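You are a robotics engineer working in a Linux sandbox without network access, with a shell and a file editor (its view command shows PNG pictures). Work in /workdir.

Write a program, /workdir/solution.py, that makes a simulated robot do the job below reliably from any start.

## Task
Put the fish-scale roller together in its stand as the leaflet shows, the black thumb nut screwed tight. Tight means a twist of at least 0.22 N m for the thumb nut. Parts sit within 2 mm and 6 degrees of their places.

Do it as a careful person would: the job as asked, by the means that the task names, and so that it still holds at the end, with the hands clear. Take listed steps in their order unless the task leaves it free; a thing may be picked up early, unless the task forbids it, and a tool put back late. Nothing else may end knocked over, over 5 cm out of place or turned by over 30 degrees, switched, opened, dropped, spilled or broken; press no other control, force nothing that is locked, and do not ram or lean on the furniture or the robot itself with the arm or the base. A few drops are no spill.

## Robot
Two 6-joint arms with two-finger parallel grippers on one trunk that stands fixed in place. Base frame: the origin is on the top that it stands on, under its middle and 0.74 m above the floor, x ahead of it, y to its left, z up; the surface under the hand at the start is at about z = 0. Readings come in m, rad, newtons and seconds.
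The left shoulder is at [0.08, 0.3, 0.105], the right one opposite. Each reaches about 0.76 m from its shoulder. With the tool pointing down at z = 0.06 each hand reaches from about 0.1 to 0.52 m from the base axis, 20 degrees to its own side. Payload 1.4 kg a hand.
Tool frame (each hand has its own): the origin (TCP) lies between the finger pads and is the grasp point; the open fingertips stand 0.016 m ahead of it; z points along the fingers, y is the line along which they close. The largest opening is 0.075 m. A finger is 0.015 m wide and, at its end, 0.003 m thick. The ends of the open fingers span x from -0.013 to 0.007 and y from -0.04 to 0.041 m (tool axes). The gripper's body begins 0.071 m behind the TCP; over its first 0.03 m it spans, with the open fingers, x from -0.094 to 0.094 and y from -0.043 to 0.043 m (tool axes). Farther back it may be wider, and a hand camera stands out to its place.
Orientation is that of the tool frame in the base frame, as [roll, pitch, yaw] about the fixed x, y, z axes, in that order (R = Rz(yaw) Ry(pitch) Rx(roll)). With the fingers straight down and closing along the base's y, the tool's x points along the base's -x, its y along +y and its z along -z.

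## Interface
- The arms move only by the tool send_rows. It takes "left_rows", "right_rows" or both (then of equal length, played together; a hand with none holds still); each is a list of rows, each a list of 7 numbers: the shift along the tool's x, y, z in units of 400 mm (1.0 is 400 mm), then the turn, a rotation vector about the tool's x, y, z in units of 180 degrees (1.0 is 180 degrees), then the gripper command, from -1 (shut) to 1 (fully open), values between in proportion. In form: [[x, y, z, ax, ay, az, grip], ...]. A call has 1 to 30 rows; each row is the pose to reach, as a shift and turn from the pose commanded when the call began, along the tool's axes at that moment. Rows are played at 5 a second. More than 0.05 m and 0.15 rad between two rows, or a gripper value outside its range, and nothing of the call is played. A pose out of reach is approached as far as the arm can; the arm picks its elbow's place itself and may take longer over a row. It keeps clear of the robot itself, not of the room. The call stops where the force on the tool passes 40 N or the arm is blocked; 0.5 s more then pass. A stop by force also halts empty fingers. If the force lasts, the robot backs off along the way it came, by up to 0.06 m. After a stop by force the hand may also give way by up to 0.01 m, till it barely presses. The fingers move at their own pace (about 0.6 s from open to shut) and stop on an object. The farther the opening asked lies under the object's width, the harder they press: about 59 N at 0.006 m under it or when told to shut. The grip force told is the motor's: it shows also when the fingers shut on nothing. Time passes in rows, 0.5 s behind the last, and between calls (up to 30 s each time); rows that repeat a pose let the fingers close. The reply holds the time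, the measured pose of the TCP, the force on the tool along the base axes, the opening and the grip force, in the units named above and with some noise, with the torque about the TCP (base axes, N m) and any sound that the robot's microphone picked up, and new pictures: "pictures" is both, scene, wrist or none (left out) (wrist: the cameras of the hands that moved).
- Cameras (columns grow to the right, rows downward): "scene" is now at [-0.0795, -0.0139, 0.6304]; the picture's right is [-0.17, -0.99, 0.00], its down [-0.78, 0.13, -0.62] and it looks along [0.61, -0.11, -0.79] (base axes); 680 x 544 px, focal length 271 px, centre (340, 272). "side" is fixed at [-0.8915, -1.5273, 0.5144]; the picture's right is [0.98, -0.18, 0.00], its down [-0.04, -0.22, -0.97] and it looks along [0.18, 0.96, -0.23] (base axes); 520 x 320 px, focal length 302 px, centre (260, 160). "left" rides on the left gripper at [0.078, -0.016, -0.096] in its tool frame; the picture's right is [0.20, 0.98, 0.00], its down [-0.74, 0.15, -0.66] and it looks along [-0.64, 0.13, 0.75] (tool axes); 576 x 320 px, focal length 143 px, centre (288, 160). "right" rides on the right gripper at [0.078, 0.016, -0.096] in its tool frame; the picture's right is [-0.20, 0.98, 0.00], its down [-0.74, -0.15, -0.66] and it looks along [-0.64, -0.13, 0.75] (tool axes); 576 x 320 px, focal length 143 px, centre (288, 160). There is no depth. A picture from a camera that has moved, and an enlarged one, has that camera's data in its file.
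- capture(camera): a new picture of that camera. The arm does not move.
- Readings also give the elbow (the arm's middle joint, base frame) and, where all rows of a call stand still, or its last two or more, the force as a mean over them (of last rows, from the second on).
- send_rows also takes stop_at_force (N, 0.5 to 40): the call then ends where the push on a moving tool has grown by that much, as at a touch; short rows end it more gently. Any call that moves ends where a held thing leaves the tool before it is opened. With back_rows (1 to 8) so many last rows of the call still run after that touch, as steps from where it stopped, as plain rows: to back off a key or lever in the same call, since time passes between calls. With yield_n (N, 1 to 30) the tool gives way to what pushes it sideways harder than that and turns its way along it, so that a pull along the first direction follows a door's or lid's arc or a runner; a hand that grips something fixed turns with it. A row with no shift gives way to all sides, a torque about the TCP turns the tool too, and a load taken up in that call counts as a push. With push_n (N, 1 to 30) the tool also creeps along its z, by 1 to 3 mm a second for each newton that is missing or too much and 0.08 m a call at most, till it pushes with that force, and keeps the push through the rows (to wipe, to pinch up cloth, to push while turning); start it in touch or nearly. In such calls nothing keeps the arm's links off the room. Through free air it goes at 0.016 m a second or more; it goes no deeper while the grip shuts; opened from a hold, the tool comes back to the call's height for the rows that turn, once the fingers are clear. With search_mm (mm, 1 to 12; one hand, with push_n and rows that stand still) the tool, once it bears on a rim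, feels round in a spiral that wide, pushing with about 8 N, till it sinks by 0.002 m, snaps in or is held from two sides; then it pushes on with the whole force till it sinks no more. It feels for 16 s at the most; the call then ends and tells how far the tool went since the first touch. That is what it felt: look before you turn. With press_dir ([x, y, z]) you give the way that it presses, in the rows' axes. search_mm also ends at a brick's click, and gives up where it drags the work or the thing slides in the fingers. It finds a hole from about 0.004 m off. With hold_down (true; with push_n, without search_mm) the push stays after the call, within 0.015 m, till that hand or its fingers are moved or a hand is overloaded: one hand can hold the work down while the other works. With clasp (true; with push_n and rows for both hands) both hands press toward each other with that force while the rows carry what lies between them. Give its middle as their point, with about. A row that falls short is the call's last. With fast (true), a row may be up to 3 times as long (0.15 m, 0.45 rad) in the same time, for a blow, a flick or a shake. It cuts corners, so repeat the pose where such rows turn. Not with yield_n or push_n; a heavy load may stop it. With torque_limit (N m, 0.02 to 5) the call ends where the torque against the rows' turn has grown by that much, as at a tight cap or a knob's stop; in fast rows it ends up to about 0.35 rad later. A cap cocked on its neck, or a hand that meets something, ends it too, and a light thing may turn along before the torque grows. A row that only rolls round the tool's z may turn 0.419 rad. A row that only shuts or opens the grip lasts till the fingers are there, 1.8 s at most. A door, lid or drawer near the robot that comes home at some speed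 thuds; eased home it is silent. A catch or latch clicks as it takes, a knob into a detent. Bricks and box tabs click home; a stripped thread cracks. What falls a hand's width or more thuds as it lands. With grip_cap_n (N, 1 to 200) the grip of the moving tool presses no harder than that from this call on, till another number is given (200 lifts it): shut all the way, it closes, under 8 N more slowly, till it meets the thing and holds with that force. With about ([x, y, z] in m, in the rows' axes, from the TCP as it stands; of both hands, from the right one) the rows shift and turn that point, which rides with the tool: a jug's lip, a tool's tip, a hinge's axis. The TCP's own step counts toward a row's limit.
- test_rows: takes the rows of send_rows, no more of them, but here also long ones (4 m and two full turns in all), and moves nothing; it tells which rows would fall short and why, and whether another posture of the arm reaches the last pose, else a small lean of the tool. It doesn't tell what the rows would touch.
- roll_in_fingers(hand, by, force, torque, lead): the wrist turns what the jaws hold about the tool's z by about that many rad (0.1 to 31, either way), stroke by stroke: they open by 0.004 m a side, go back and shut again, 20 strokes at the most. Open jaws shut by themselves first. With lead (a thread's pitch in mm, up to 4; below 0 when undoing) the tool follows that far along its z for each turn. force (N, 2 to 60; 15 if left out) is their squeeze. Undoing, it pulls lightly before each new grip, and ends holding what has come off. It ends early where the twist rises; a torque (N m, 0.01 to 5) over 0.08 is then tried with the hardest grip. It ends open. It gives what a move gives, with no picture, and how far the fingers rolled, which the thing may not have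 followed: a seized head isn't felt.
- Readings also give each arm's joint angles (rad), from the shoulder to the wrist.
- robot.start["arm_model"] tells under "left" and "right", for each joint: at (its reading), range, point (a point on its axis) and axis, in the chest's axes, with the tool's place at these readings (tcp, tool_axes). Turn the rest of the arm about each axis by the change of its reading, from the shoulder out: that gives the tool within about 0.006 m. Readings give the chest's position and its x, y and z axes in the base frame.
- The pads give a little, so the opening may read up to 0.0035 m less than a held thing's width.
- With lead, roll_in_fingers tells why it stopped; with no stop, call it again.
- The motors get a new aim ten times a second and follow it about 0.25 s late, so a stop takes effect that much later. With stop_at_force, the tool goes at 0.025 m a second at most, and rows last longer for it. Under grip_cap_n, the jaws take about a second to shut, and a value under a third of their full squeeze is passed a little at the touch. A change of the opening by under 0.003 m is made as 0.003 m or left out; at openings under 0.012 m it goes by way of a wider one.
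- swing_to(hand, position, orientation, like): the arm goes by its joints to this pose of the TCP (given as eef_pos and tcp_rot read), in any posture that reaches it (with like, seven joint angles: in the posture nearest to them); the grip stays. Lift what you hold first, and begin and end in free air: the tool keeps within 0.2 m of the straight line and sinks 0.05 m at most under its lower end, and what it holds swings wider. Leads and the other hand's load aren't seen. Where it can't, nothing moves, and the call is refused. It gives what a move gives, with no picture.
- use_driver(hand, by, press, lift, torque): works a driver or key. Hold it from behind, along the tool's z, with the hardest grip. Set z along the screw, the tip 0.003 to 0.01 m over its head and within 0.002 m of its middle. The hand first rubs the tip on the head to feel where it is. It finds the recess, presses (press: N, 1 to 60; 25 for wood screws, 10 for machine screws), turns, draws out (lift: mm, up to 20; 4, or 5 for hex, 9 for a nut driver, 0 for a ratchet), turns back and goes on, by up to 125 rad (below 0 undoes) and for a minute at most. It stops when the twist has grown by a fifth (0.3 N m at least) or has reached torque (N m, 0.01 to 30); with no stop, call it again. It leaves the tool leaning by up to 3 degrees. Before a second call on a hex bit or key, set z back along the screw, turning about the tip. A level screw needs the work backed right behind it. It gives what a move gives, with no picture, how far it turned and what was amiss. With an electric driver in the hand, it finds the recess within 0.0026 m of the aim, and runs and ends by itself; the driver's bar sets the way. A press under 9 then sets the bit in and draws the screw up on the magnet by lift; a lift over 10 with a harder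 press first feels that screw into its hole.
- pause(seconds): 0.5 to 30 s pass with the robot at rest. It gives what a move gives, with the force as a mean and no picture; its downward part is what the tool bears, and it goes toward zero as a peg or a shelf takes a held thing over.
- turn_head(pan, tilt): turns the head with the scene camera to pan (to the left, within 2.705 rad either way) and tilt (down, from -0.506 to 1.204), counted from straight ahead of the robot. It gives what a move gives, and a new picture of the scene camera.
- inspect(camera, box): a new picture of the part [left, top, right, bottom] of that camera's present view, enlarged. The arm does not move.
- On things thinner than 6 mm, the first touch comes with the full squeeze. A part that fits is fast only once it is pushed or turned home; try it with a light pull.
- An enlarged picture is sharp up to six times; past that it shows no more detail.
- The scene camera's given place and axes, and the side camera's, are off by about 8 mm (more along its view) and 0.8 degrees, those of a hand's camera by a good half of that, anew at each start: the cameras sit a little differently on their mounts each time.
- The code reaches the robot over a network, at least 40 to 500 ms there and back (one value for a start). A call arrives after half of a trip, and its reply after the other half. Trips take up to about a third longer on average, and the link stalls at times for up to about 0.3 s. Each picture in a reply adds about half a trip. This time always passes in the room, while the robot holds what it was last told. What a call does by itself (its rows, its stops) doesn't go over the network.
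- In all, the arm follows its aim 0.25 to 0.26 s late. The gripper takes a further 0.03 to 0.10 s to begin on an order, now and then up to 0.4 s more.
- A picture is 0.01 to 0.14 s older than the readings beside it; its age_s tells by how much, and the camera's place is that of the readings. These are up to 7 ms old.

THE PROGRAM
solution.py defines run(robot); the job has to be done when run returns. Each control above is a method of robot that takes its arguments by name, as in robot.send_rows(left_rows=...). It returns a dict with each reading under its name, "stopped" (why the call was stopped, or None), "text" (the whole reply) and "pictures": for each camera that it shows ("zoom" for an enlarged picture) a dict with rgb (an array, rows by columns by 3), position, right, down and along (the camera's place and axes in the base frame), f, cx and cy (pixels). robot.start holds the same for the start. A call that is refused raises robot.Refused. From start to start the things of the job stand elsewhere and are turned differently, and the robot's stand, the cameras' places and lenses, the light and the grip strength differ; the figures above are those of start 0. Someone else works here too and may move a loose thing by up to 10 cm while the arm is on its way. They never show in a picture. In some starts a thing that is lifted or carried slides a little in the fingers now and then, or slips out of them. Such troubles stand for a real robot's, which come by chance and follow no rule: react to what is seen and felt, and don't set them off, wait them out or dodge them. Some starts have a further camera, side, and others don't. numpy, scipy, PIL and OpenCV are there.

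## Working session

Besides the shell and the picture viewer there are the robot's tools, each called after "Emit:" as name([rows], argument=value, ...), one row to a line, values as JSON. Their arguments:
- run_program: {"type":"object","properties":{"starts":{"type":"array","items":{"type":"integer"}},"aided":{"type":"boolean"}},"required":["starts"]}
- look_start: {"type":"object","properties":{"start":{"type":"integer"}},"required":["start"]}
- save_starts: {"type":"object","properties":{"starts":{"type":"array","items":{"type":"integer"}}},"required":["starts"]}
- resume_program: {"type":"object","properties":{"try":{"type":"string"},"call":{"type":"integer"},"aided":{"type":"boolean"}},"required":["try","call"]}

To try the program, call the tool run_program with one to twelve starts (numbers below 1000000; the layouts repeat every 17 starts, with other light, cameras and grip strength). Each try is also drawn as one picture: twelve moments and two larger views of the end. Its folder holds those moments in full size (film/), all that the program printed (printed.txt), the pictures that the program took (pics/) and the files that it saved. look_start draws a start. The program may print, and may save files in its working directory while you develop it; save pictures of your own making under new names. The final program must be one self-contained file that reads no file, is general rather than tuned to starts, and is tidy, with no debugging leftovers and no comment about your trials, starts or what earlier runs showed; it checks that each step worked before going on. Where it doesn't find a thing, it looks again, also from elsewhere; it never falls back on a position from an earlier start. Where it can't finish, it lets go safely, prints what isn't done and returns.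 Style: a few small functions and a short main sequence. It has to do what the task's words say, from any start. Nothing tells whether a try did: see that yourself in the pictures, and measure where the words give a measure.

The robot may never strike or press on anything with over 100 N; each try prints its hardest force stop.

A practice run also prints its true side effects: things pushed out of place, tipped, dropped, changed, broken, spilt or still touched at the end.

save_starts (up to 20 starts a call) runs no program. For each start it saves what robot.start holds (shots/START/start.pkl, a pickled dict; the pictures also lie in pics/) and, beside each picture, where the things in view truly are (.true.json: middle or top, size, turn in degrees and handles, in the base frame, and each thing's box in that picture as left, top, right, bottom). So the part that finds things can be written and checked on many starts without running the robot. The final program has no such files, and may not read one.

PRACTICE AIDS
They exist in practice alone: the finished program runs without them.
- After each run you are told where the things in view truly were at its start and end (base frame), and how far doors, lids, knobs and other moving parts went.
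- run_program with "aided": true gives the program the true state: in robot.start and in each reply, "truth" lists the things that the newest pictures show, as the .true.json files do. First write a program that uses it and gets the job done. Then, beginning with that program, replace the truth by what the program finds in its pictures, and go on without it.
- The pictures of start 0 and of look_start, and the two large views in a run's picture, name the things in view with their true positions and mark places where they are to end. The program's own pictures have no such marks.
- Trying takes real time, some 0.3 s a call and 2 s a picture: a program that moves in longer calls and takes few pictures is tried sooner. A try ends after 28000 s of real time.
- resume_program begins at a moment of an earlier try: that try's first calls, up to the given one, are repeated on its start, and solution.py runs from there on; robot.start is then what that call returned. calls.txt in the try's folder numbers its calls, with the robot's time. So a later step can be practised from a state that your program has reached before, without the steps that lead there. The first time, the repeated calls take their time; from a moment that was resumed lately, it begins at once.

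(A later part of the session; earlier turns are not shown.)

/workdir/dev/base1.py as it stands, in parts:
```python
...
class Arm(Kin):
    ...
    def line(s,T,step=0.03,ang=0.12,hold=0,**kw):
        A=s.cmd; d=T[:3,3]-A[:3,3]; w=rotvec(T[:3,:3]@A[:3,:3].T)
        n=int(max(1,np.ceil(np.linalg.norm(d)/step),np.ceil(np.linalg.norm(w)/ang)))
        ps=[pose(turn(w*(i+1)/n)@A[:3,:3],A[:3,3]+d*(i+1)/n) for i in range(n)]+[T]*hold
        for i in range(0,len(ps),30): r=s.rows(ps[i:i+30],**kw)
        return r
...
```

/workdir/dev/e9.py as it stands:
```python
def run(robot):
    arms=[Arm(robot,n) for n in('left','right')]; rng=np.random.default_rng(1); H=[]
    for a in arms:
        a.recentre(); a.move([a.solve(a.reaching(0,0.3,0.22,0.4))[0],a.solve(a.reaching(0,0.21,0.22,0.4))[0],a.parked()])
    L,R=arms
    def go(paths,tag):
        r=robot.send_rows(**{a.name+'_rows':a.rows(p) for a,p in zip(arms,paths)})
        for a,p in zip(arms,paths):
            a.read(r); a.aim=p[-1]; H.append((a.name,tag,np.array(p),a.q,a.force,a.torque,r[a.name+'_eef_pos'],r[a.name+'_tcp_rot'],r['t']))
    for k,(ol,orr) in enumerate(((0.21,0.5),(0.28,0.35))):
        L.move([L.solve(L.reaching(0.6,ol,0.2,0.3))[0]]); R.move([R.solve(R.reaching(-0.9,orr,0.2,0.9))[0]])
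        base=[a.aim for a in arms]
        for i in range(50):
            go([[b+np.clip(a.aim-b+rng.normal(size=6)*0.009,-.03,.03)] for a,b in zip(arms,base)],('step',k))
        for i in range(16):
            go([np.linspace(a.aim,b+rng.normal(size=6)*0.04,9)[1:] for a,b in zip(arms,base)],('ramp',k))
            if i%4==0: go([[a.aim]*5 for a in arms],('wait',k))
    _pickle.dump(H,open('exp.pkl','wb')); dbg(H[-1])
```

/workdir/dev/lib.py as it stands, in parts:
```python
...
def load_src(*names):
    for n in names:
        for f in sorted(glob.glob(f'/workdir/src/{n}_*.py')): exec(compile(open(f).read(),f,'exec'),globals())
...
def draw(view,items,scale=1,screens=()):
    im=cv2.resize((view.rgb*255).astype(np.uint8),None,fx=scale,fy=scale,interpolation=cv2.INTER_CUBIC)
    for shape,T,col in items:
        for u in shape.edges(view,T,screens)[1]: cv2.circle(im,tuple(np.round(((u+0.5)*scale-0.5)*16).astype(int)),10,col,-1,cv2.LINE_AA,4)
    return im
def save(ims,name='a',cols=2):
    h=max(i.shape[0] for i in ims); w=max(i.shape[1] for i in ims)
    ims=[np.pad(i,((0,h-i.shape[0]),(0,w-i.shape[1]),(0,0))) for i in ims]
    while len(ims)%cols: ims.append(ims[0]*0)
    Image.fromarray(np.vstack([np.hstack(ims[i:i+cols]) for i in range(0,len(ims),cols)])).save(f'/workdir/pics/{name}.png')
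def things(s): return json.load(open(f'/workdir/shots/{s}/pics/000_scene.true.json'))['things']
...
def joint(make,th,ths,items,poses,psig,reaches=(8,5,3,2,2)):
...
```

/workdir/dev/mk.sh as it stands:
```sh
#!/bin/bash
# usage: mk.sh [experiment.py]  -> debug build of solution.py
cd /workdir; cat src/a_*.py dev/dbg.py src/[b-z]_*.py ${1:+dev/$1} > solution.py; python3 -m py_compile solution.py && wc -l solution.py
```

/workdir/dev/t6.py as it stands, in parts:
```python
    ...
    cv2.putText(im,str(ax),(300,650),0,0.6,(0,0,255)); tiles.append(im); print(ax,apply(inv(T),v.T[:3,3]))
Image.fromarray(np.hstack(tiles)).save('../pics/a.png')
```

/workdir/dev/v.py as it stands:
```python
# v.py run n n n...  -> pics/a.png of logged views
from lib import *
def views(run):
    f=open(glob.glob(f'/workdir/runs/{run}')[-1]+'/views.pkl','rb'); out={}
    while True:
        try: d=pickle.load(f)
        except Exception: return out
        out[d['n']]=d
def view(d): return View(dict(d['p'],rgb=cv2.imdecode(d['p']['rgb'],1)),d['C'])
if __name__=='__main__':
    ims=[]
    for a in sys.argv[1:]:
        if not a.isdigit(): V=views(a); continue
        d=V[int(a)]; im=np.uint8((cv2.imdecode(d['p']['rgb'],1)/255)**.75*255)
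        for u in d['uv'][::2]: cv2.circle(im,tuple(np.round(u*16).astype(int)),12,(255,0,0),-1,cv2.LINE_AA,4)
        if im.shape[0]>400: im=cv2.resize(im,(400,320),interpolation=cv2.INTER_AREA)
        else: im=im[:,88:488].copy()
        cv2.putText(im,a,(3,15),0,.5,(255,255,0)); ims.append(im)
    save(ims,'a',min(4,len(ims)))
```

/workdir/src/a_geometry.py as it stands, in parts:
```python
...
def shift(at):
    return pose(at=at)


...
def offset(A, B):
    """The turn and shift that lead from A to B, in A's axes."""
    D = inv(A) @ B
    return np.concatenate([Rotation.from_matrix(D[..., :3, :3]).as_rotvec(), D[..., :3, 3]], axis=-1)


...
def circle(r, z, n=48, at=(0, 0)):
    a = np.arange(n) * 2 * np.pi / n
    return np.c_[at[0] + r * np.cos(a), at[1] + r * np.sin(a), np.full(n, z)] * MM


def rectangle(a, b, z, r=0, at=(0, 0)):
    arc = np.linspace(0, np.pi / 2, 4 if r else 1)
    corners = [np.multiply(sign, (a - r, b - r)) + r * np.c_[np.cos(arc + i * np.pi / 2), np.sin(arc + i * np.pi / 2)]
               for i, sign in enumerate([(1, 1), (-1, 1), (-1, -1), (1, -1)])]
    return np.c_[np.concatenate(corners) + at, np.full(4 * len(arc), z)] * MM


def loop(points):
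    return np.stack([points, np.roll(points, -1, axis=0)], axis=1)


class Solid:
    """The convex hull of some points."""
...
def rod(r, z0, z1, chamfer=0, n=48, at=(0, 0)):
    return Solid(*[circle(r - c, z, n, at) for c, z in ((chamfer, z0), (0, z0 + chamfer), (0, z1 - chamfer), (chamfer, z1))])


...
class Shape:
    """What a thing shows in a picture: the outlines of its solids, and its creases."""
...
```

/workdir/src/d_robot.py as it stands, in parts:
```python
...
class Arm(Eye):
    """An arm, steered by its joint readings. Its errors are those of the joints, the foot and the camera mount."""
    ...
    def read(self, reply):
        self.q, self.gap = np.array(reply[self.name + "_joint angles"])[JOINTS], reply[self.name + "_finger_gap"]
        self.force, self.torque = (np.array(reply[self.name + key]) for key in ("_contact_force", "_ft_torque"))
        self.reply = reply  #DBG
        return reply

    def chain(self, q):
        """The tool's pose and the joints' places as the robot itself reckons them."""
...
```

```bash
cd /workdir/dev; cat > j1.py <<'E'
import pickle,numpy as np
import matplotlib; matplotlib.use('Agg'); import matplotlib.pyplot as plt
fig,ax=plt.subplots(6,6,figsize=(18,13)); r=0
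for s,nm,k in ((6,'left',0),(6,'right',0),(6,'right',1),(11,'left',1),(11,'right',0),(3,'right',0)):
    H=[h for h in pickle.load(open(f'../runs/017_start{s}/exp.pkl','rb')) if h[0]==nm and h[1][1]==k]
    aim=np.array([h[2][-1] for h in H])*1000; q=np.array([h[3] for h in H])*1000; tag=np.array([h[1][0] for h in H])[1:]
    for j in range(6):
        x=aim[1:,j]-q[:-1,j]; y=aim[1:,j]-q[1:,j]
        for t,c in(('step','b'),('ramp','r'),('wait','g')): ax[r,j].plot(np.clip(x[tag==t],-45,45),y[tag==t],c+'.',ms=5)
        ax[r,j].grid(); ax[r,j].set_title(f'{s} {nm} {k} j{j}',fontsize=8)
    r+=1
plt.tight_layout(); plt.savefig('../pics/a.png',dpi=85)
print(H[-1][3:])
E
python3 j1.py
```

```text
Traceback (most recent call last):
  File "/workdir/dev/j1.py", line 2, in <module>
    import matplotlib; matplotlib.use('Agg'); import matplotlib.pyplot as plt
    ^^^^^^^^^^^^^^^^^
ModuleNotFoundError: No module named 'matplotlib'
```

```bash
cd /workdir/dev; cat > j1.py <<'E'
import pickle,numpy as np,cv2
from lib import save
ims=[]
for s,nm,k in ((6,'left',0),(6,'right',0),(6,'right',1),(11,'left',1),(11,'right',0),(3,'right',0)):
    H=[h for h in pickle.load(open(f'../runs/017_start{s}/exp.pkl','rb')) if h[0]==nm and h[1][1]==k]
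    aim=np.array([h[2][-1] for h in H])*1000; q=np.array([h[3] for h in H])*1000; tag=np.array([h[1][0] for h in H])[1:]
    for j in range(6):
        x=aim[1:,j]-q[:-1,j]; y=aim[1:,j]-q[1:,j]; im=np.full((180,260,3),255,np.uint8)
        for g in range(-40,41,10):
            c=(0,0,0) if g==0 else (220,220,220); cv2.line(im,(130+3*g,0),(130+3*g,180),c); cv2.line(im,(0,90+3*g),(260,90+3*g),c)
        for a,b,t in zip(x,y,tag): cv2.circle(im,(int(130+3*np.clip(a,-42,42)),int(90-3*b)),2,dict(step=(0,0,255),ramp=(255,0,0),wait=(0,160,0))[t],-1)
        cv2.putText(im,f'{s} {nm} {k} j{j}',(3,12),0,.4,(0,0,0)); ims.append(im)
save(ims,'a',6)
print(H[-1][3:])
E
python3 j1.py
```

```text
(array([-0.96,  0.29,  1.44,  0.58,  1.52, -0.02]), array([-1.7,  2.1, -0.9]), array([-0.1 ,  0.  , -0.01]), [0.3483, -0.701, 0.1815], [3.114, 0.826, 2.206], 94.2)
```

View /workdir/pics/a.png

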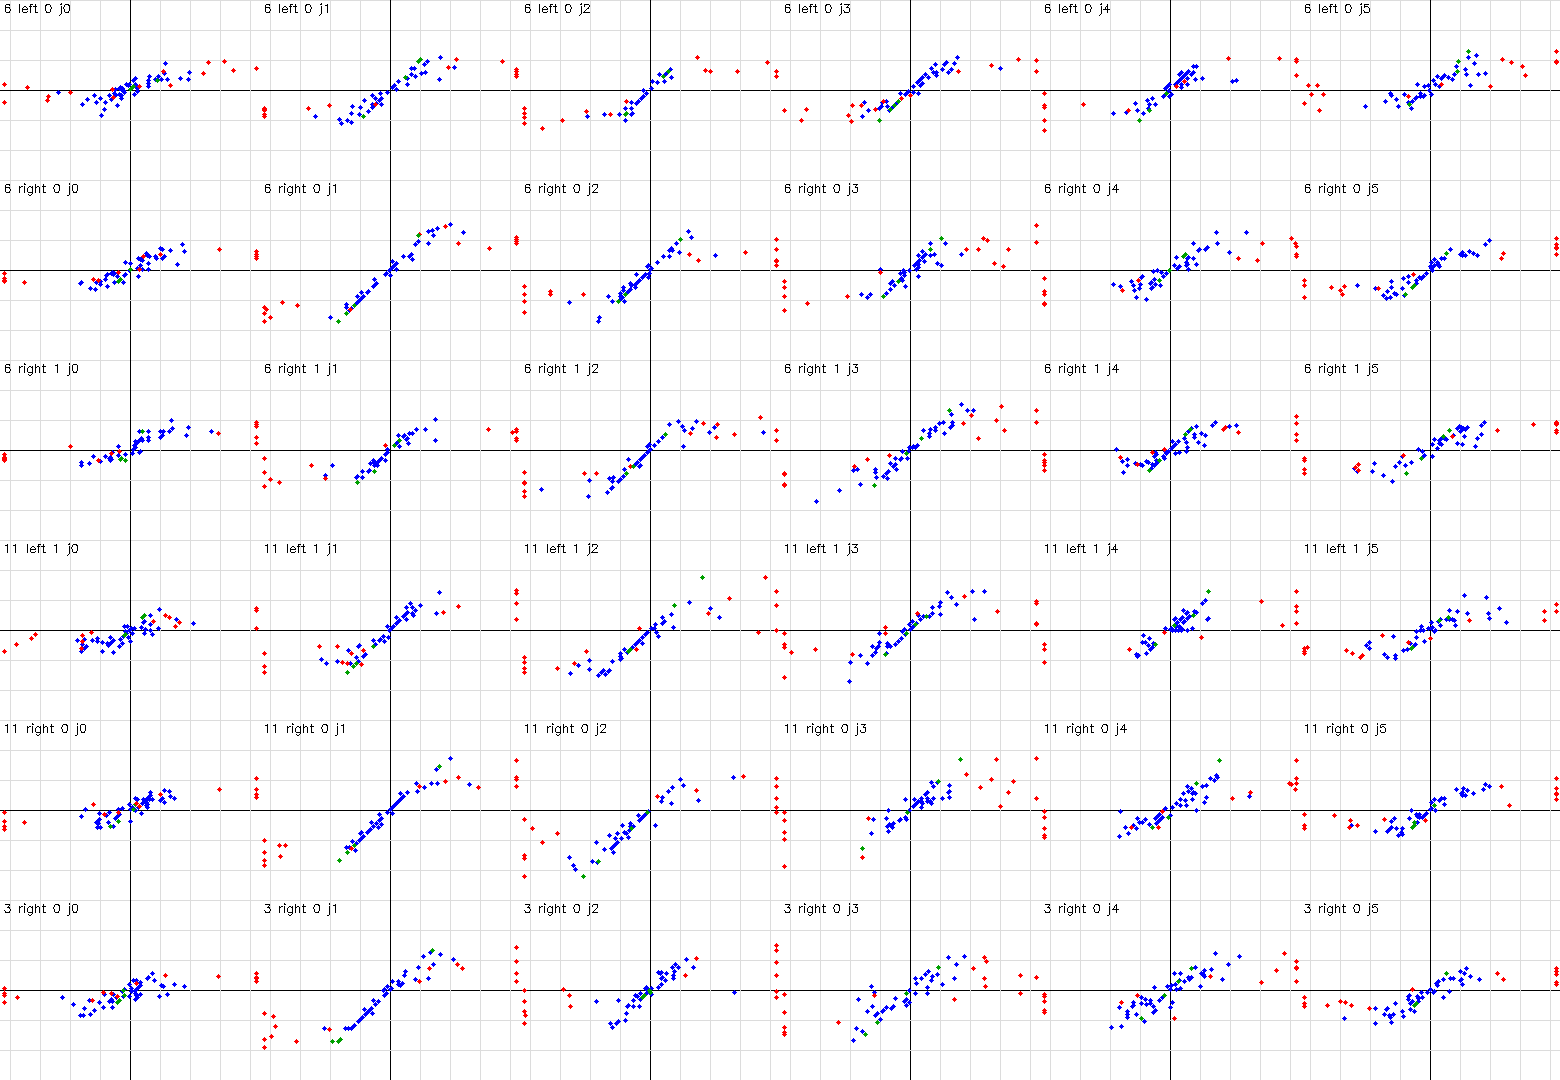

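```bash
cd /workdir/dev; ls ../runs/01[23]*/exp.pkl | wc -l; cat > j2.py <<'E'
import pickle,numpy as np,glob
np.set_printoptions(precision=0,suppress=True,linewidth=250)
for f in sorted(glob.glob('../runs/01[23]*/exp.pkl'))[:2]:
    H=pickle.load(open(f,'rb'))['H']
    for nm in('left','right'):
        a=np.array([h[1] for h in H if h[0]==nm]); q=np.array([h[2] for h in H if h[0]==nm]); print(nm)
        for j in range(6): print(j,' '.join('%3.0f'%x for x in (a-q)[:,j]*1000))
for nm in('left','right'):
  O=[]
  for f in sorted(glob.glob('../runs/01[23]*/exp.pkl')):
    H=pickle.load(open(f,'rb'))['H']
    d=np.array([h[1]-h[2] for h in H if h[0]==nm])*1000; up=np.r_[d[9:14],d[-4:]].mean(0); dn=d[27:36].mean(0); O.append(np.r_[(up-dn)/2,(up+dn)/2])
  np.set_printoptions(precision=1); O=np.array(O); print(nm,O.mean(0),'\n',O.std(0))
E
python3 j2.py
```

```text
0
left nan 
 nan
right nan 
 nanls: cannot access '../runs/01[23]*/exp.pkl': No such file or directory
/workdir/dev/j2.py:13: RuntimeWarning: Mean of empty slice.
  np.set_printoptions(precision=1); O=np.array(O); print(nm,O.mean(0),'\n',O.std(0))
numpy/_core/_methods.py:144: RuntimeWarning: invalid value encountered in scalar divide
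  ret = ret.dtype.type(ret / rcount)
numpy/_core/_methods.py:222: RuntimeWarning: Degrees of freedom <= 0 for slice
  ret = _var(a, axis=axis, dtype=dtype, out=out, ddof=ddof,
numpy/_core/_methods.py:180: RuntimeWarning: invalid value encountered in divide
  arrmean = um.true_divide(arrmean, div, out=arrmean,
numpy/_core/_methods.py:214: RuntimeWarning: invalid value encountered in scalar divide
  ret = ret.dtype.type(ret / rcount)
```

```bash
cd /workdir/dev; python3 - <<'E'
s=open('e9.py').read()
i=s.index("        base=[a.aim"); j=s.index("    _pickle.dump")
s=s[:i]+'''        for s in [1]*14+[-1]*22+[1]*18:
            go([np.linspace(a.aim,a.aim+0.003*s*np.array([1,1,-1,1,1,1]),3)[1:] for a in arms],('stair',k))
        base=[a.aim for a in arms]; u=np.linspace(0,1,17)[1:]; u=(1-(1-u*u*(3-2*u))**1.5)[:,None]
        for i in range(12):
            go([a.aim+u*(b+rng.normal(size=6)*0.04-a.aim) for a,b in zip(arms,base)],('ramp',k))
'''+s[j:]
open('e9.py','w').write(s)
E
./mk.sh e9.py
cat > j2.py <<'E'
import pickle,numpy as np,glob
for f in sorted(glob.glob('../runs/018*/exp.pkl')):
  for k in (0,1):
    for nm in('left','right'):
        H=[h for h in pickle.load(open(f,'rb')) if h[0]==nm and h[1][1]==k]
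        a=np.array([h[2][-1] for h in H])*1000; q=np.array([h[3] for h in H])*1000; print(nm,k)
        for j in range(6):
            d=(a-q)[:,j]; dq=np.diff(q[53:,j])
            print(j,''.join('%3.0f'%x for x in d[4:54]),'|',' '.join('%.0f'%x for x in d[54:][dq>3]),'|',' '.join('%.0f'%x for x in d[54:][dq<-3]))
E
```

```text
1019 solution.py
```

Emit:
run_program(starts=[11], aided=true)

```text
start 11: the program ran to its end; ended at 219 s after 146 calls; force stops 0; side effects: none; picture: runs/018_start11/film.png
truly, at the start (base frame, m): roller stand middle [0.282, 0.282, 0.023], turned -125.0 degrees; roller handle middle [0.269, -0.155, 0.09], turned -101.0 degrees; stitch disc middle [0.333, -0.154, 0.022], turned -99.0 degrees; narrow spacer middle [0.285, -0.04, 0.023], turned -99.0 degrees; scale drum middle [0.143, -0.033, 0.013], turned 68.0 degrees; wide spacer middle [0.141, -0.202, 0.017], turned 143.0 degrees; stitch disc middle [0.349, -0.05, 0.022], turned -99.0 degrees; thumb nut middle [0.182, -0.116, 0.018], turned -3.0 degrees; roller pan middle [0.32, -0.106, 0.016], turned -99.0 degrees; leaflet middle [0.664, 0.11, 0.133], turned -98.0 degrees; sprinkles jar middle [0.155, -0.566, 0.035], turned -104.0 degrees
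truly, at the end (base frame, m): roller stand middle [0.282, 0.282, 0.023], turned -125.0 degrees; roller handle middle [0.269, -0.155, 0.09], turned -101.0 degrees; stitch disc middle [0.333, -0.154, 0.022], turned -99.0 degrees; narrow spacer middle [0.285, -0.04, 0.023], turned -99.0 degrees; scale drum middle [0.143, -0.033, 0.013], turned 68.0 degrees; wide spacer middle [0.141, -0.202, 0.017], turned 143.0 degrees; stitch disc middle [0.349, -0.05, 0.022], turned -99.0 degrees; thumb nut middle [0.182, -0.116, 0.018], turned -3.0 degrees; sprinkles jar middle [0.155, -0.566, 0.035], turned -104.0 degrees
```

```bash
cd /workdir/dev; python3 j2.py
```

```text
left 0
0   7  0 -2  1  4  1  3  0  0  1  2 -3 -4 -6 -9-10-11-14 -5 -6 -9 -9-10-13  0 -5 -3 -2 -2  2 -2 -4 -1 -3  0  5  6  9  0 -1 -1  2  5 -1 -1  2  5  2  5  8 | 0 4 3 4 -1 | -10 -5 -4 -4 -9 -6 -8
1   2  3  6  6  9 12  8 11 14  5  2 -1 -4 -7 -9 -5 -4 -7 -1 -4 -7-10 -5 -8 -9-12-10-13-16-10 -4 -6 -3  0  3  6  2  5  7  1  4  5  8  2  5  5  8 11  5  8 | 8 4 3 4 | -6 -4 -9 -5 -4 -9
2 -12 -9-12-15-18-18-14-17-20-16-13 -6 -5 -0  3 -0  2  3  1  4  7 10  2  5  8 11 12 15 18  9  5  5  2 -1 -4 -7 -8-11-13 -7-10-11-13-10-12-15-18-19-13-16 | 3 -1 10 3 8 | -12 -10 -7 -14 -7
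3  10  8 11 10 13 13 11 14 17 11  8  7  4  1 -2  0 -3 -4 -6 -5 -8 -9 -5 -8-10-13-10-13-16-11 -8-10 -7 -4 -1  2  4  7  8  7 10 12 11  9 10 10 13 12 10 13 | 11 8 9 7 | -4 -5 -5 -8 -10 -8
4  10  2  4  7 10  6  9  3  6  4  3 -0 -2 -5 -8 -7-10-13 -2 -5 -8-11-11-14  1 -4 -2 -5 -6 -2 -3 -6 -3 -2  1  4  7 10  2  4  7  8 11  2  3  6  9  3  6  9 | 9 7 2 1 2 | -9 2 -4 -2 -5 -8 -4
5  10  1 -2  1  4  6  2  5  4 -2 -3 -6 -2 -5 -6 -9-10-13 -2 -4 -7 -8-11-14 -0 -3 -2 -3 -3  5  2 -1  2  1  4  7  8 11  2  3  5  3  6  5  5  2  5  8  4  7 | 5 3 8 5 -4 | -6 -8 -6 -6
right 0
0   3  5  2  2  1  4  6  5  5  8  5  2  0 -1 -2 -3 -5 -4 -2 -5 -4 -4 -5 -3 -4 -4 -1 -3 -2 -3 -1 -2  1  2  3  4  7  5  5  1  2  5  6  4  3  5  8  4  3  4 | 4 3 6 4 | 1 -2 -2 -2 -1 -4 -0
1  14 15 11 13 14 10 13  9 12 15 12  9  6  3 -0 -3 -6 -9-12-15-18-14-15-18-13-12-12-13-14-14-17-18-15-12 -9 -6 -3 -0  3  6  7 10 13  8 11 14 15  9  7 10 | 9 10 8 5 | -18 -12 -13 -12
2 -19-22-18-19-22-15-18-12-17-20-17-14 -6 -3  0  3  5  8 11 14 17 11 14 17  8  9  5  8  9  9 12 13 10  3  0 -3 -6 -9-12-15-14-14-17-11-14-17-20-16 -7-10 | 5 6 4 | -11 6 -11 -2 -6 -4 -4
3  10 15  9 12 15 13 18 12 15 18 15 12  4  1 -2 -5 -3 -8 -7-10-13 -7-10-13 -8-11 -7-10 -9-12-15-13-10 -3 -0  3  6  5  8 13  5 10 13  7 10 13 16 14  7 10 | 0 3 -1 6 0 8 | -8 -12 -2 -8 -13
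4   6  8  4  3  5  8  9  5  6  7  4  3 -0 -3 -4 -7-10-10 -6 -9 -8 -6 -7 -7 -6 -8 -4 -5 -4 -6 -5 -3 -0  3  4  7 10  6  6  5  7  8  9  5  5  6  9  8  6  6 | 7 13 16 11 6 | -5 -2 -6 -9 -7 -3
5   1  2  5  7  6  6  5  6  8  9  6  5  2 -1 -4 -7 -3 -3 -4 -7 -7 -6 -7 -7 -6 -8 -6 -7 -6 -8 -9 -7 -4 -1  1  4  7  4  6  5  1  3  6  5  6  8  7  7  8  9 | 10 5 4 12 2 | -5 -4 -4 -2 -9
left 1
0  -0  3  4  7  5  1  2  3  3  2 -1 -2 -3 -6 -6 -9 -7 -6 -9 -7 -6 -4 -7 -8 -8 -9-10 -1 -4 -2 -3 -1  2 -0  1  6  7  8  1 -0  2  3  1  2  5  3 -3 -2  1  4 | 2 -1 2 0 4 -2 -2 | -4 -7 -7 -5
1   5  8 11 12 13  8  5  8 11 14  8  5  2 -1 -2 -5 -8 -8-11-12-12 -8-11 -7-10 -7-12 -8-11-12-15-17-12 -9 -6 -3 -0  3  4  2  5  8  9 12  8 11  9  9 12 15 | 7 8 7 | -5 -12 -5 -7
2  -8-11-12-13-16-14-10-13-16-19-12 -9 -6 -3  0  3  6  0  3  6  5  1  4  4  7  6  9  4  7  6  9 12  7  4  1 -2 -5 -8 -7 -8-10-13-16-17-13-14-12-13-16-19 | -1 2 -1 5 -9 1 | -11 -13 -16 -11 -15 -19
3   6  9  5 10 13  9  7 10 13 14  7  4  1 -2 -1 -4 -7 -1 -4 -7 -5 -5 -8 -5 -8 -8 -7 -5 -8 -8-11-14 -9 -6 -3 -0  3  6  7  9 10 13 11 12 11 13  9  8 13 14 | 10 14 11 11 10 11 | -2 -6 -5 -5
4   1  4  7 10 11  2  5  8 11  6  3 -0 -3 -6 -6 -9 -5 -4 -7-10 -8 -8-11 -9-12-13-14 -0 -4 -4 -5 -3 -0 -2  1  6  7 10  2  4  7 10  2  5  8  9  2  3  6  9 | 6 5 6 3 6 -2 10 7 -2 | -5 -9 -14
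5  -1  2  5  8  6 -0  2  5  6  2 -1 -4 -7-10 -4 -6 -7 -8-11-11 -7 -6 -9 -7 -6 -9-11 -0 -3 -4 -7 -1  2  1  4  7  8 11 -0  2  3  6 -1  2  5  4  4 -0  3  6 | 1 -0 -1 4 4 -2 -4 | -7 -9 -5 -11 -10
right 1
0   9  5  8  7  8 10 11  7  8  6  3  0  0 -3 -4 -7 -5 -4 -2  6  3  3  4  2  3  2  0  1  0  4 -1 -2  1  4  5  6  7  7  8  6  9  7  4  7  9  8 11 12 10 10 | 4 3 5 6 7 6 | -0 0 -2 -2 2
1  10  2  5  7 10  6  9  1  4  7  4  1 -2 -5 -8-11 -7-10-11-11-14 -8 -9-12 -8 -8-11-14-17-16-10-13-10 -7 -4 -1  2  3  6  4  7 10  6  9  3  4  7  3  6  9 | 6 2 -1 4 7 6 3 2 | -10 -6 -4 -10
2 -17 -8-12-15-18-14-17 -8-11-14-11 -8 -5 -2  1  4  7  8 11 11 14  1  2  5  6  9 11 15 17 16  7 10  7  4  1 -2 -5 -8-11-12-15-18-18-23-12-15-18-10-13-18 | 3 3 -0 4 | -13 -9 -14 -7 -10 -17 -9 -13
3   9  5  8 11 14 12 15  6  9 12  9  4  1 -2 -5 -8 -4 -7-10-10-13 -0 -5 -8 -4 -7 -8-11-11-14 -8-11 -6 -3 -0  3  6  5  8  6  9 12 15 18  7 12 13  9 12 15 | 17 6 11 13 7 12 | -10 -7 -15 1 4 -10
4  10  6  9 10 13 16 17 12 13 11  8  5  4  1 -2 -5 -7 -6 -6  2 -1  1 -0 -2  1 -2 -5 -5 -1  1 -3 -5 -3 -0  3  6  7  8  9  9 12 11  7 10  8  9 12 14 13 14 | 11 5 9 4 13 7 | -1 -10 -2 -2 -2
5  12  6  7  8 11  7 10  8  9  9  6  3  2 -1 -4 -7 -9 -5 -2 -0 -3 -1 -2 -3 -3 -4 -2 -3 -6 -4 -2 -3  2  5  4  7 10  6  7  3  6  6  2  5  8  9 12  8 10 11 | 6 8 11 4 8 5 | -6 -0 -5 -3 1
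```

```bash
cd /workdir/dev; python3 - <<'E'
s=open('e9.py').read()
i=s.index("        for s in [1]*14"); j=s.index("    _pickle.dump")
s=s[:i]+'''        base=[a.aim for a in arms]; u=np.minimum(np.arange(1,22)/3,1)[:,None]
        def fs(a): return np.array([9,9+18*np.linalg.norm(a.chain(a.aim)[1][4,:2]-a.points[0,:2]),-17,14,11,10])/1000
        for i in range(8):
          for v,(per,a0,a1) in enumerate(((2,1,.4),(2,1.4,.4),(2,2,.4),(1,1.5,.5),(1,2.5,.5),(1,4,1))):
            w=np.r_[np.linspace(a0,a1,20),0]*(-1)**(np.arange(21)//per)
            go([a.aim+u*(b+rng.normal(size=6)*0.014-a.aim)+np.outer(w,fs(a)) for a,b in zip(arms,base)],(v,k))
            if v==4 and i<4:
                go([a.aim+np.outer(np.linspace(0,0.05,7)[1:],np.eye(6)[1]) for a in arms],('dip',k))
'''+s[j:]
s=s.replace("r=robot.send_rows(","r=robot.send_rows(").replace("(1,4,1)","(1,3.2,1)")
open('e9.py','w').write(s)
E
./mk.sh e9.py
cat > j2.py <<'E'
from lib import *
load_src('d')
class Rb: start=pickle.load(open('../shots/0/start.pkl','rb'))
A={n:Arm(Rb,n) for n in('left','right')}; np.set_printoptions(precision=1)
R={}
for f in sorted(glob.glob(f'../runs/{sys.argv[1]}*/exp.pkl')):
  for k in (0,1):
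    for nm in('left','right'):
        H=[h for h in pickle.load(open(f,'rb')) if h[0]==nm and h[1][1]==k]
        a=np.array([h[2][-1] for h in H]); q=np.array([h[3] for h in H]); tag=np.array([str(h[1][0]) for h in H])
        e=np.c_[a-q,A[nm].chain(a)[0][:,:3,3]-A[nm].chain(q)[0][:,:3,3]]*1000
        print(nm,k,e[tag!='dip'].mean(0),'dip',abs(np.diff(q,axis=0)[tag[1:]=='dip']*1000).max(0) if 'dip' in tag else '')
        for t in set(tag)-{'dip'}: R.setdefault(t,[]).append((e[tag==t].var(0,ddof=1),e[tag==t].mean(0)-e[tag!='dip'].mean(0)))
for t in sorted(R): x=np.array(R[t]); print(t,np.sqrt(x[:,0].mean(0)),x[:,1].mean(0))
E
```

```text
1022 solution.py
```

Emit:
run_program(starts=[11,6], aided=true)

```text
start 11: the program ran to its end; ended at 495 s after 118 calls; force stops 0; side effects: none; picture: runs/019_start11/film.png
truly, at the start (base frame, m): roller stand middle [0.282, 0.282, 0.023], turned -125.0 degrees; roller handle middle [0.269, -0.155, 0.09], turned -101.0 degrees; stitch disc middle [0.333, -0.154, 0.022], turned -99.0 degrees; narrow spacer middle [0.285, -0.04, 0.023], turned -99.0 degrees; scale drum middle [0.143, -0.033, 0.013], turned 68.0 degrees; wide spacer middle [0.141, -0.202, 0.017], turned 143.0 degrees; stitch disc middle [0.349, -0.05, 0.022], turned -99.0 degrees; thumb nut middle [0.182, -0.116, 0.018], turned -3.0 degrees; roller pan middle [0.32, -0.106, 0.016], turned -99.0 degrees; leaflet middle [0.664, 0.11, 0.133], turned -98.0 degrees; sprinkles jar middle [0.155, -0.566, 0.035], turned -104.0 degrees
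truly, at the end (base frame, m): roller stand middle [0.282, 0.282, 0.023], turned -125.0 degrees; roller handle middle [0.269, -0.155, 0.09], turned -101.0 degrees; stitch disc middle [0.333, -0.154, 0.022], turned -99.0 degrees; narrow spacer middle [0.285, -0.04, 0.023], turned -99.0 degrees; scale drum middle [0.143, -0.033, 0.013], turned 68.0 degrees; wide spacer middle [0.141, -0.202, 0.017], turned 143.0 degrees; stitch disc middle [0.349, -0.05, 0.022], turned -99.0 degrees; thumb nut middle [0.182, -0.116, 0.018], turned -3.0 degrees; sprinkles jar middle [0.155, -0.566, 0.035], turned -104.0 degrees

start 6: the program ran to its end; ended at 499 s after 118 calls; force stops 0; side effects: none; picture: runs/019_start6/film.png
truly, at the start (base frame, m): roller stand middle [0.263, 0.157, 0.023], turned 11.0 degrees; roller handle middle [0.392, -0.167, 0.09], turned 62.0 degrees; stitch disc middle [0.332, -0.166, 0.022], turned -83.0 degrees; narrow spacer middle [0.254, -0.071, 0.023], turned -83.0 degrees; scale drum middle [0.139, -0.184, 0.022], turned 73.0 degrees; wide spacer middle [0.127, -0.093, 0.015], turned -122.0 degrees; stitch disc middle [0.318, -0.062, 0.022], turned -83.0 degrees; thumb nut middle [0.22, -0.22, 0.018], turned 64.0 degrees; roller pan middle [0.306, -0.124, 0.016], turned -83.0 degrees; leaflet middle [0.601, 0.12, 0.133], turned -84.0 degrees; sprinkles jar middle [0.295, -0.635, 0.035], turned -91.0 degrees
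truly, at the end (base frame, m): roller stand middle [0.263, 0.157, 0.023], turned 11.0 degrees; roller handle middle [0.392, -0.167, 0.09], turned 62.0 degrees; stitch disc middle [0.332, -0.166, 0.022], turned -83.0 degrees; narrow spacer middle [0.254, -0.071, 0.023], turned -83.0 degrees; scale drum middle [0.139, -0.184, 0.022], turned 73.0 degrees; wide spacer middle [0.127, -0.093, 0.015], turned -122.0 degrees; stitch disc middle [0.318, -0.062, 0.022], turned -83.0 degrees; thumb nut middle [0.22, -0.22, 0.018], turned 64.0 degrees; sprinkles jar middle [0.295, -0.635, 0.035], turned -91.0 degrees
```

```bash
cd /workdir/dev; python3 j2.py 019
```

```text
Traceback (most recent call last):
  File "/workdir/dev/j2.py", line 4, in <module>
    A={n:Arm(Rb,n) for n in('left','right')}; np.set_printoptions(precision=1)
         ^^^
NameError: name 'Arm' is not defined
```

```bash
cd /workdir/dev; sed -i "s/^load_src('d')/load_src('d')\nfrom lib import */" j2.py; python3 j2.py 019
```

```text
left 0 [-1.3  0.1 -3.1  1.1 -0.8 -0.6  0.1  0.3  0.8] dip [ 4. 47.  2.  2.  0.  2.]
right 0 [ 0.5 -1.1 -3.4  1.6  0.2  1.3  0.3  0.   1.7] dip [ 2. 44.  4.  4.  2.  4.]
left 1 [-0.  -1.  -1.1 -0.1 -0.2  1.   0.1 -0.   0.6] dip [ 2. 42.  2.  2.  4.  4.]
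right 1 [ 1.1 -0.1 -3.8  1.9  0.3  1.3  0.4  0.1  1.3] dip [ 2. 42.  2.  2.  2.  1.]
left 0 [ 1.  -0.8 -1.9  1.1 -0.4  1.6  0.2 -0.3  0.6] dip [ 3. 42.  2.  2.  2.  2.]
right 0 [-0.4 -1.1 -2.7  0.4 -0.8 -0.2  0.1 -0.2  1.6] dip [ 2. 38.  4.  4.  2.  2.]
left 1 [ 1.1 -1.3 -1.2 -0.1  0.2  1.6  0.3 -0.2  0.7] dip [ 2. 42.  2.  2.  2.  3.]
right 1 [-1.3  1.  -4.1  1.4 -2.   0.4  0.2 -0.4  1.1] dip [ 2. 42.  2.  2.  2.  2.]
0 [1.5 1.4 2.6 2.6 1.9 1.7 0.5 0.4 0.7] [ 0.  -0.2  0.6 -0.5 -0.2 -0.2  0.  -0.  -0.1]
1 [1.6 1.6 2.5 2.3 2.4 1.6 0.4 0.5 0.8] [ 0.2 -0.2  0.6 -0.9  0.2 -0.3  0.1 -0.  -0.1]
2 [1.4 2.5 2.7 2.8 2.2 2.1 0.5 0.6 0.7] [ 0.1  0.   0.2 -0.8  0.1 -0.5  0.1  0.  -0.1]
3 [1.7 1.3 2.5 1.9 1.9 2.1 0.4 0.4 1. ] [ 0.1 -0.3  0.2 -0.  -0.2  0.1  0.   0.2  0.1]
4 [1.6 1.6 2.8 2.3 1.8 1.9 0.5 0.5 0.7] [-0.2 -0.1 -0.2  0.2 -0.2  0.4 -0.  -0.1  0.1]
5 [2.1 2.  2.7 2.8 2.  2.1 0.5 0.5 0.7] [-0.2  0.8 -1.4  2.   0.2  0.5 -0.1 -0.   0.1]
```

```bash
cd /workdir/dev; cat > h3.py <<'E'
from lib import *
from v import views,view
def make(t):
    a,r,c,ch,R,z0,z1,rs,z2,rt,z3=t
    grip=Solid(rectangle(a-c,a-c,0,max(r-c,.1)),rectangle(a,a,ch,r),rectangle(a,a,z0,r))
    return Shape([grip,rod(R,z0,z1),rod(rs,z1,z2,.5),rod(rt,z2,z3,.7)],[loop(circle(R,z1)),loop(circle(R,z0))])
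items=[];poses=[]
for run,ns in(('016*6',(10,22,29,32,62)),('016*11',(10,26,43,53))):
    V=views(run)
    for n in ns:
        scr=[(Solid(p),P) for p,P in V[n]['screens'] if len(p)==8 and np.linalg.norm(P[:3,3]-V[n]['tool'][:3,3])<1e-3]
        items+=[(view(V[m]),len(poses),scr) for m in(n,n+2)]; poses.append(V[n]['T'])
th,P=joint(make,[12,4,1,1,16,78,84,5,152,3.65,164],[.3,2,1,1,.02,.5,.5,.3,1,.3,.5],items,poses,[.1]*3+[.005]*3,(14,10,8,5,3,2,2))
for a,b in zip(poses,P): print(offset(a,b)*U)
save([draw(v,[(make(th),P[k],(255,0,0))],1,s) for v,k,s in items[2:6]+items[-4:]+items[10:11]],'a',3)
E
python3 h3.py
```

```text
th [12.04, 3.81, 1.12, 1.13, 16.0, 77.76, 83.94, 4.62, 152.21, 3.67, 164.14] 
sd [0.06, 0.18, 0.21, 0.18, 0.02, 0.25, 0.26, 0.05, 0.45, 0.18, 0.42] 
inliers by group {0: 0.78, 1: 0.82, 2: 0.7, 3: 0.38, 4: 0.56, 5: 0.07}
[-0.19 -0.58 -0.87 -0.3   0.14  0.01]
[-0.47 -1.25 -1.57 -0.24  0.17 -0.01]
[-0.59 -1.41 -1.88 -0.17  0.12 -0.03]
[-0.67 -1.57 -1.88  0.03  0.01 -0.04]
[-1.58 -2.77 -5.39 -0.88  0.86  0.98]
[-0.25 -0.05 -0.98 -0.13 -0.59 -0.06]
[-0.25 -0.21 -0.7   0.01 -0.39 -0.02]
[-0.28 -0.17 -0.91 -0.05 -0.62 -0.08]
[-0.38 -0.18 -0.81 -0.02 -0.65 -0.09]
```

View /workdir/pics/a.png

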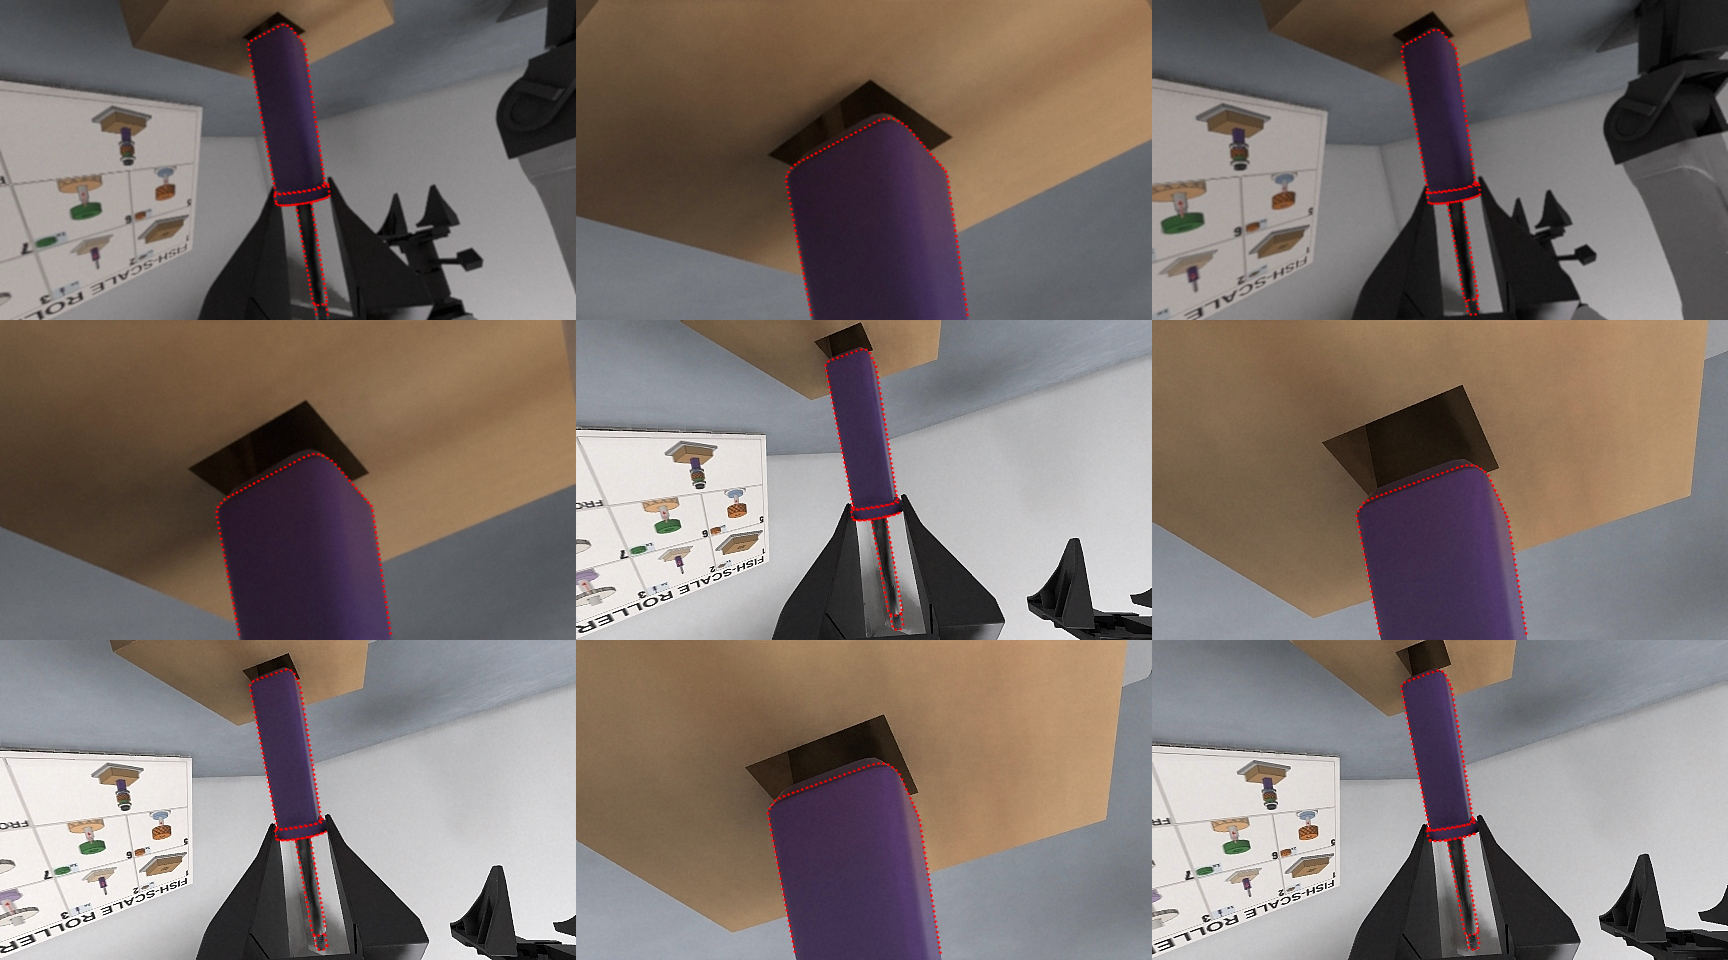

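```bash
cd /workdir/dev; cat > h4.py <<'E'
from lib import *
from v import views,view
ims=[]
for run,ns in(('016*6',(24,31)),('016*11',(12,45,55,28))):
    V=views(run)
    for n in ns:
        im=view(V[n]).rgb[60:240,170:400]; ims.append(np.uint8(cv2.resize(im,None,fx=2.3,fy=2.3,interpolation=cv2.INTER_CUBIC).clip(0,1)**.6*255))
save(ims,'a',3)
E
python3 h4.py
```

```text
(no output)
```

View /workdir/pics/a.png

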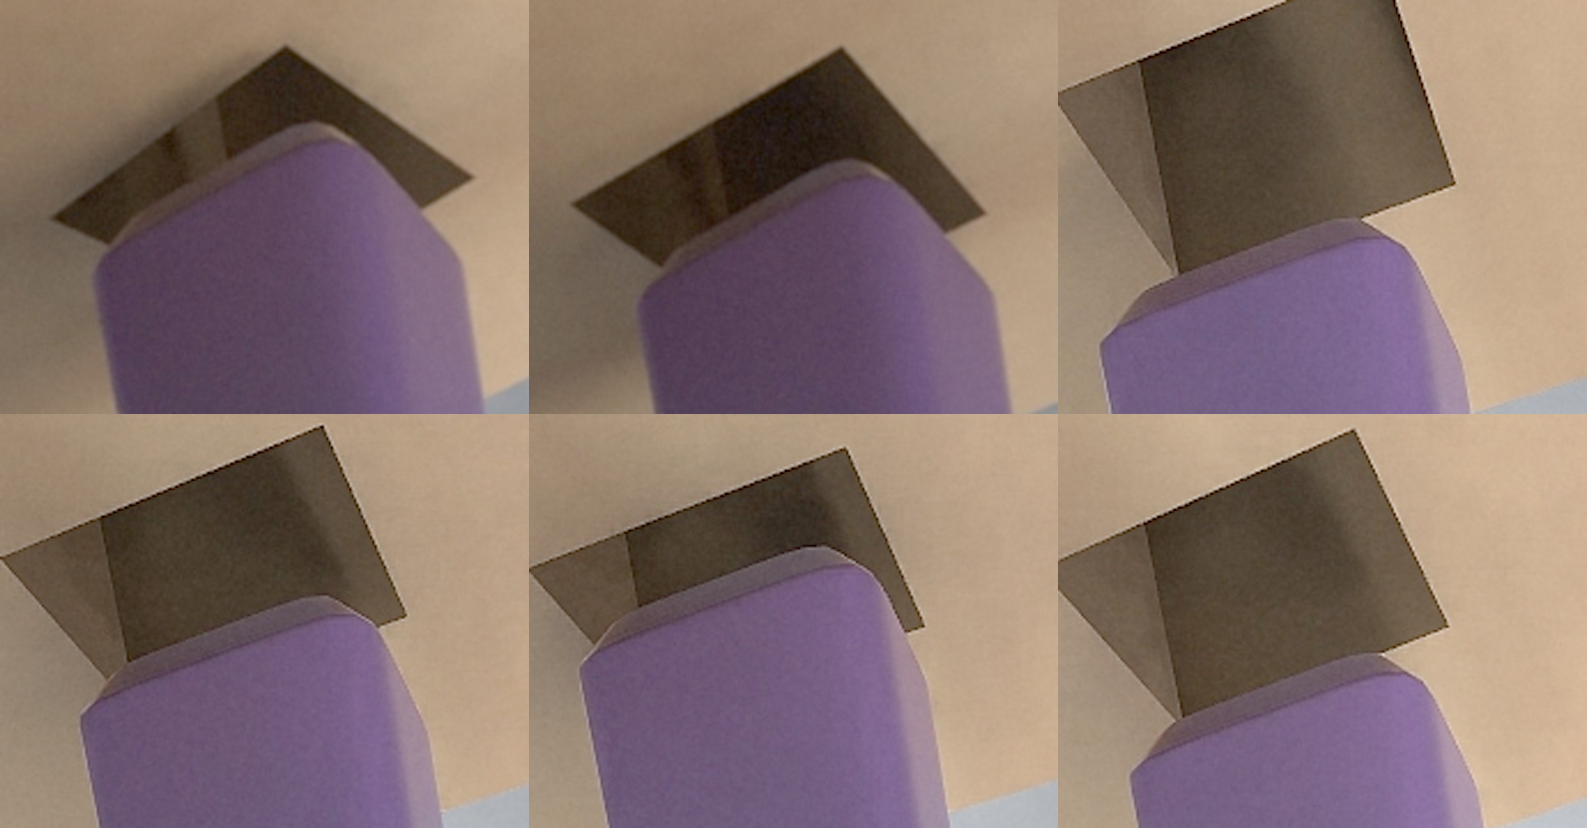

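```bash
cd /workdir/dev; python3 - <<'E'
s=open('h3.py').read()
s=s.replace("loop(circle(R,z0))","loop(rectangle(a,a,ch,r))").replace("[12,4,1,1,16,78,84,5,152,3.65,164],[.3,2,1,1,.02,.5,.5,.3,1,.3,.5]","[12,4,2,5,16,82,88,5,156,3.65,168],[.3,2,1,3,.02,3,3,.3,3,.3,3]").replace("poses.append(V[n]['T'])","poses.append(V[n]['T']@shift(-Z*.004))").replace("(14,10,8,5,3,2,2)","(8,6,5,4,3,3,2,2)").replace("(10,22,29,32,62)","(10,22,29,32)")
s=s.replace("items[2:6]+items[-4:]+items[10:11]","items[2:4]+items[-4:]")
open('h3.py','w').write(s)
E
python3 h3.py; python3 -c "
from lib import *
for t in things(0): print(t['name'],t['size'])"
```

```text
th [12.12, 3.94, 3.59, 3.74, 16.0, 80.75, 87.21, 4.64, 155.75, 3.64, 167.36] 
sd [0.09, 0.13, 0.22, 0.13, 0.02, 0.55, 0.59, 0.06, 1.03, 0.18, 1.17] 
inliers by group {0: 0.85, 1: 0.84, 2: 0.68, 3: 0.44, 4: 0.5, 5: 0.78}
[-0.82 -1.81 -0.42  0.74 -0.39  0.96]
[-0.8  -1.83 -1.13  0.82 -0.37  0.92]
[-0.71 -1.6  -1.42  0.78 -0.37  0.91]
[-0.88 -1.94 -1.41  0.94 -0.48  0.93]
[ 0.21 -0.16 -0.66  0.13  0.4   0.79]
[-0.02 -0.28 -0.4   0.27  0.52  0.82]
[-0.09 -0.23 -0.54  0.22  0.35  0.81]
[-0.28 -0.19 -0.5   0.22  0.23  0.85]
roller stand [0.13, 0.13, 0.045]
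roller handle [0.032, 0.032, 0.164]
stitch disc [0.048, 0.048, 0.008]
narrow spacer [0.034, 0.034, 0.01]
scale drum [0.045, 0.045, 0.026]
wide spacer [0.034, 0.034, 0.016]
stitch disc [0.048, 0.048, 0.008]
thumb nut [0.034, 0.034, 0.02]
roller pan [0.23, 0.32, 0.032]
leaflet [0.42, 0.193, 0.265]
sprinkles jar [0.044, 0.044, 0.069]
garnish pan [0.23, 0.32, 0.026]
```

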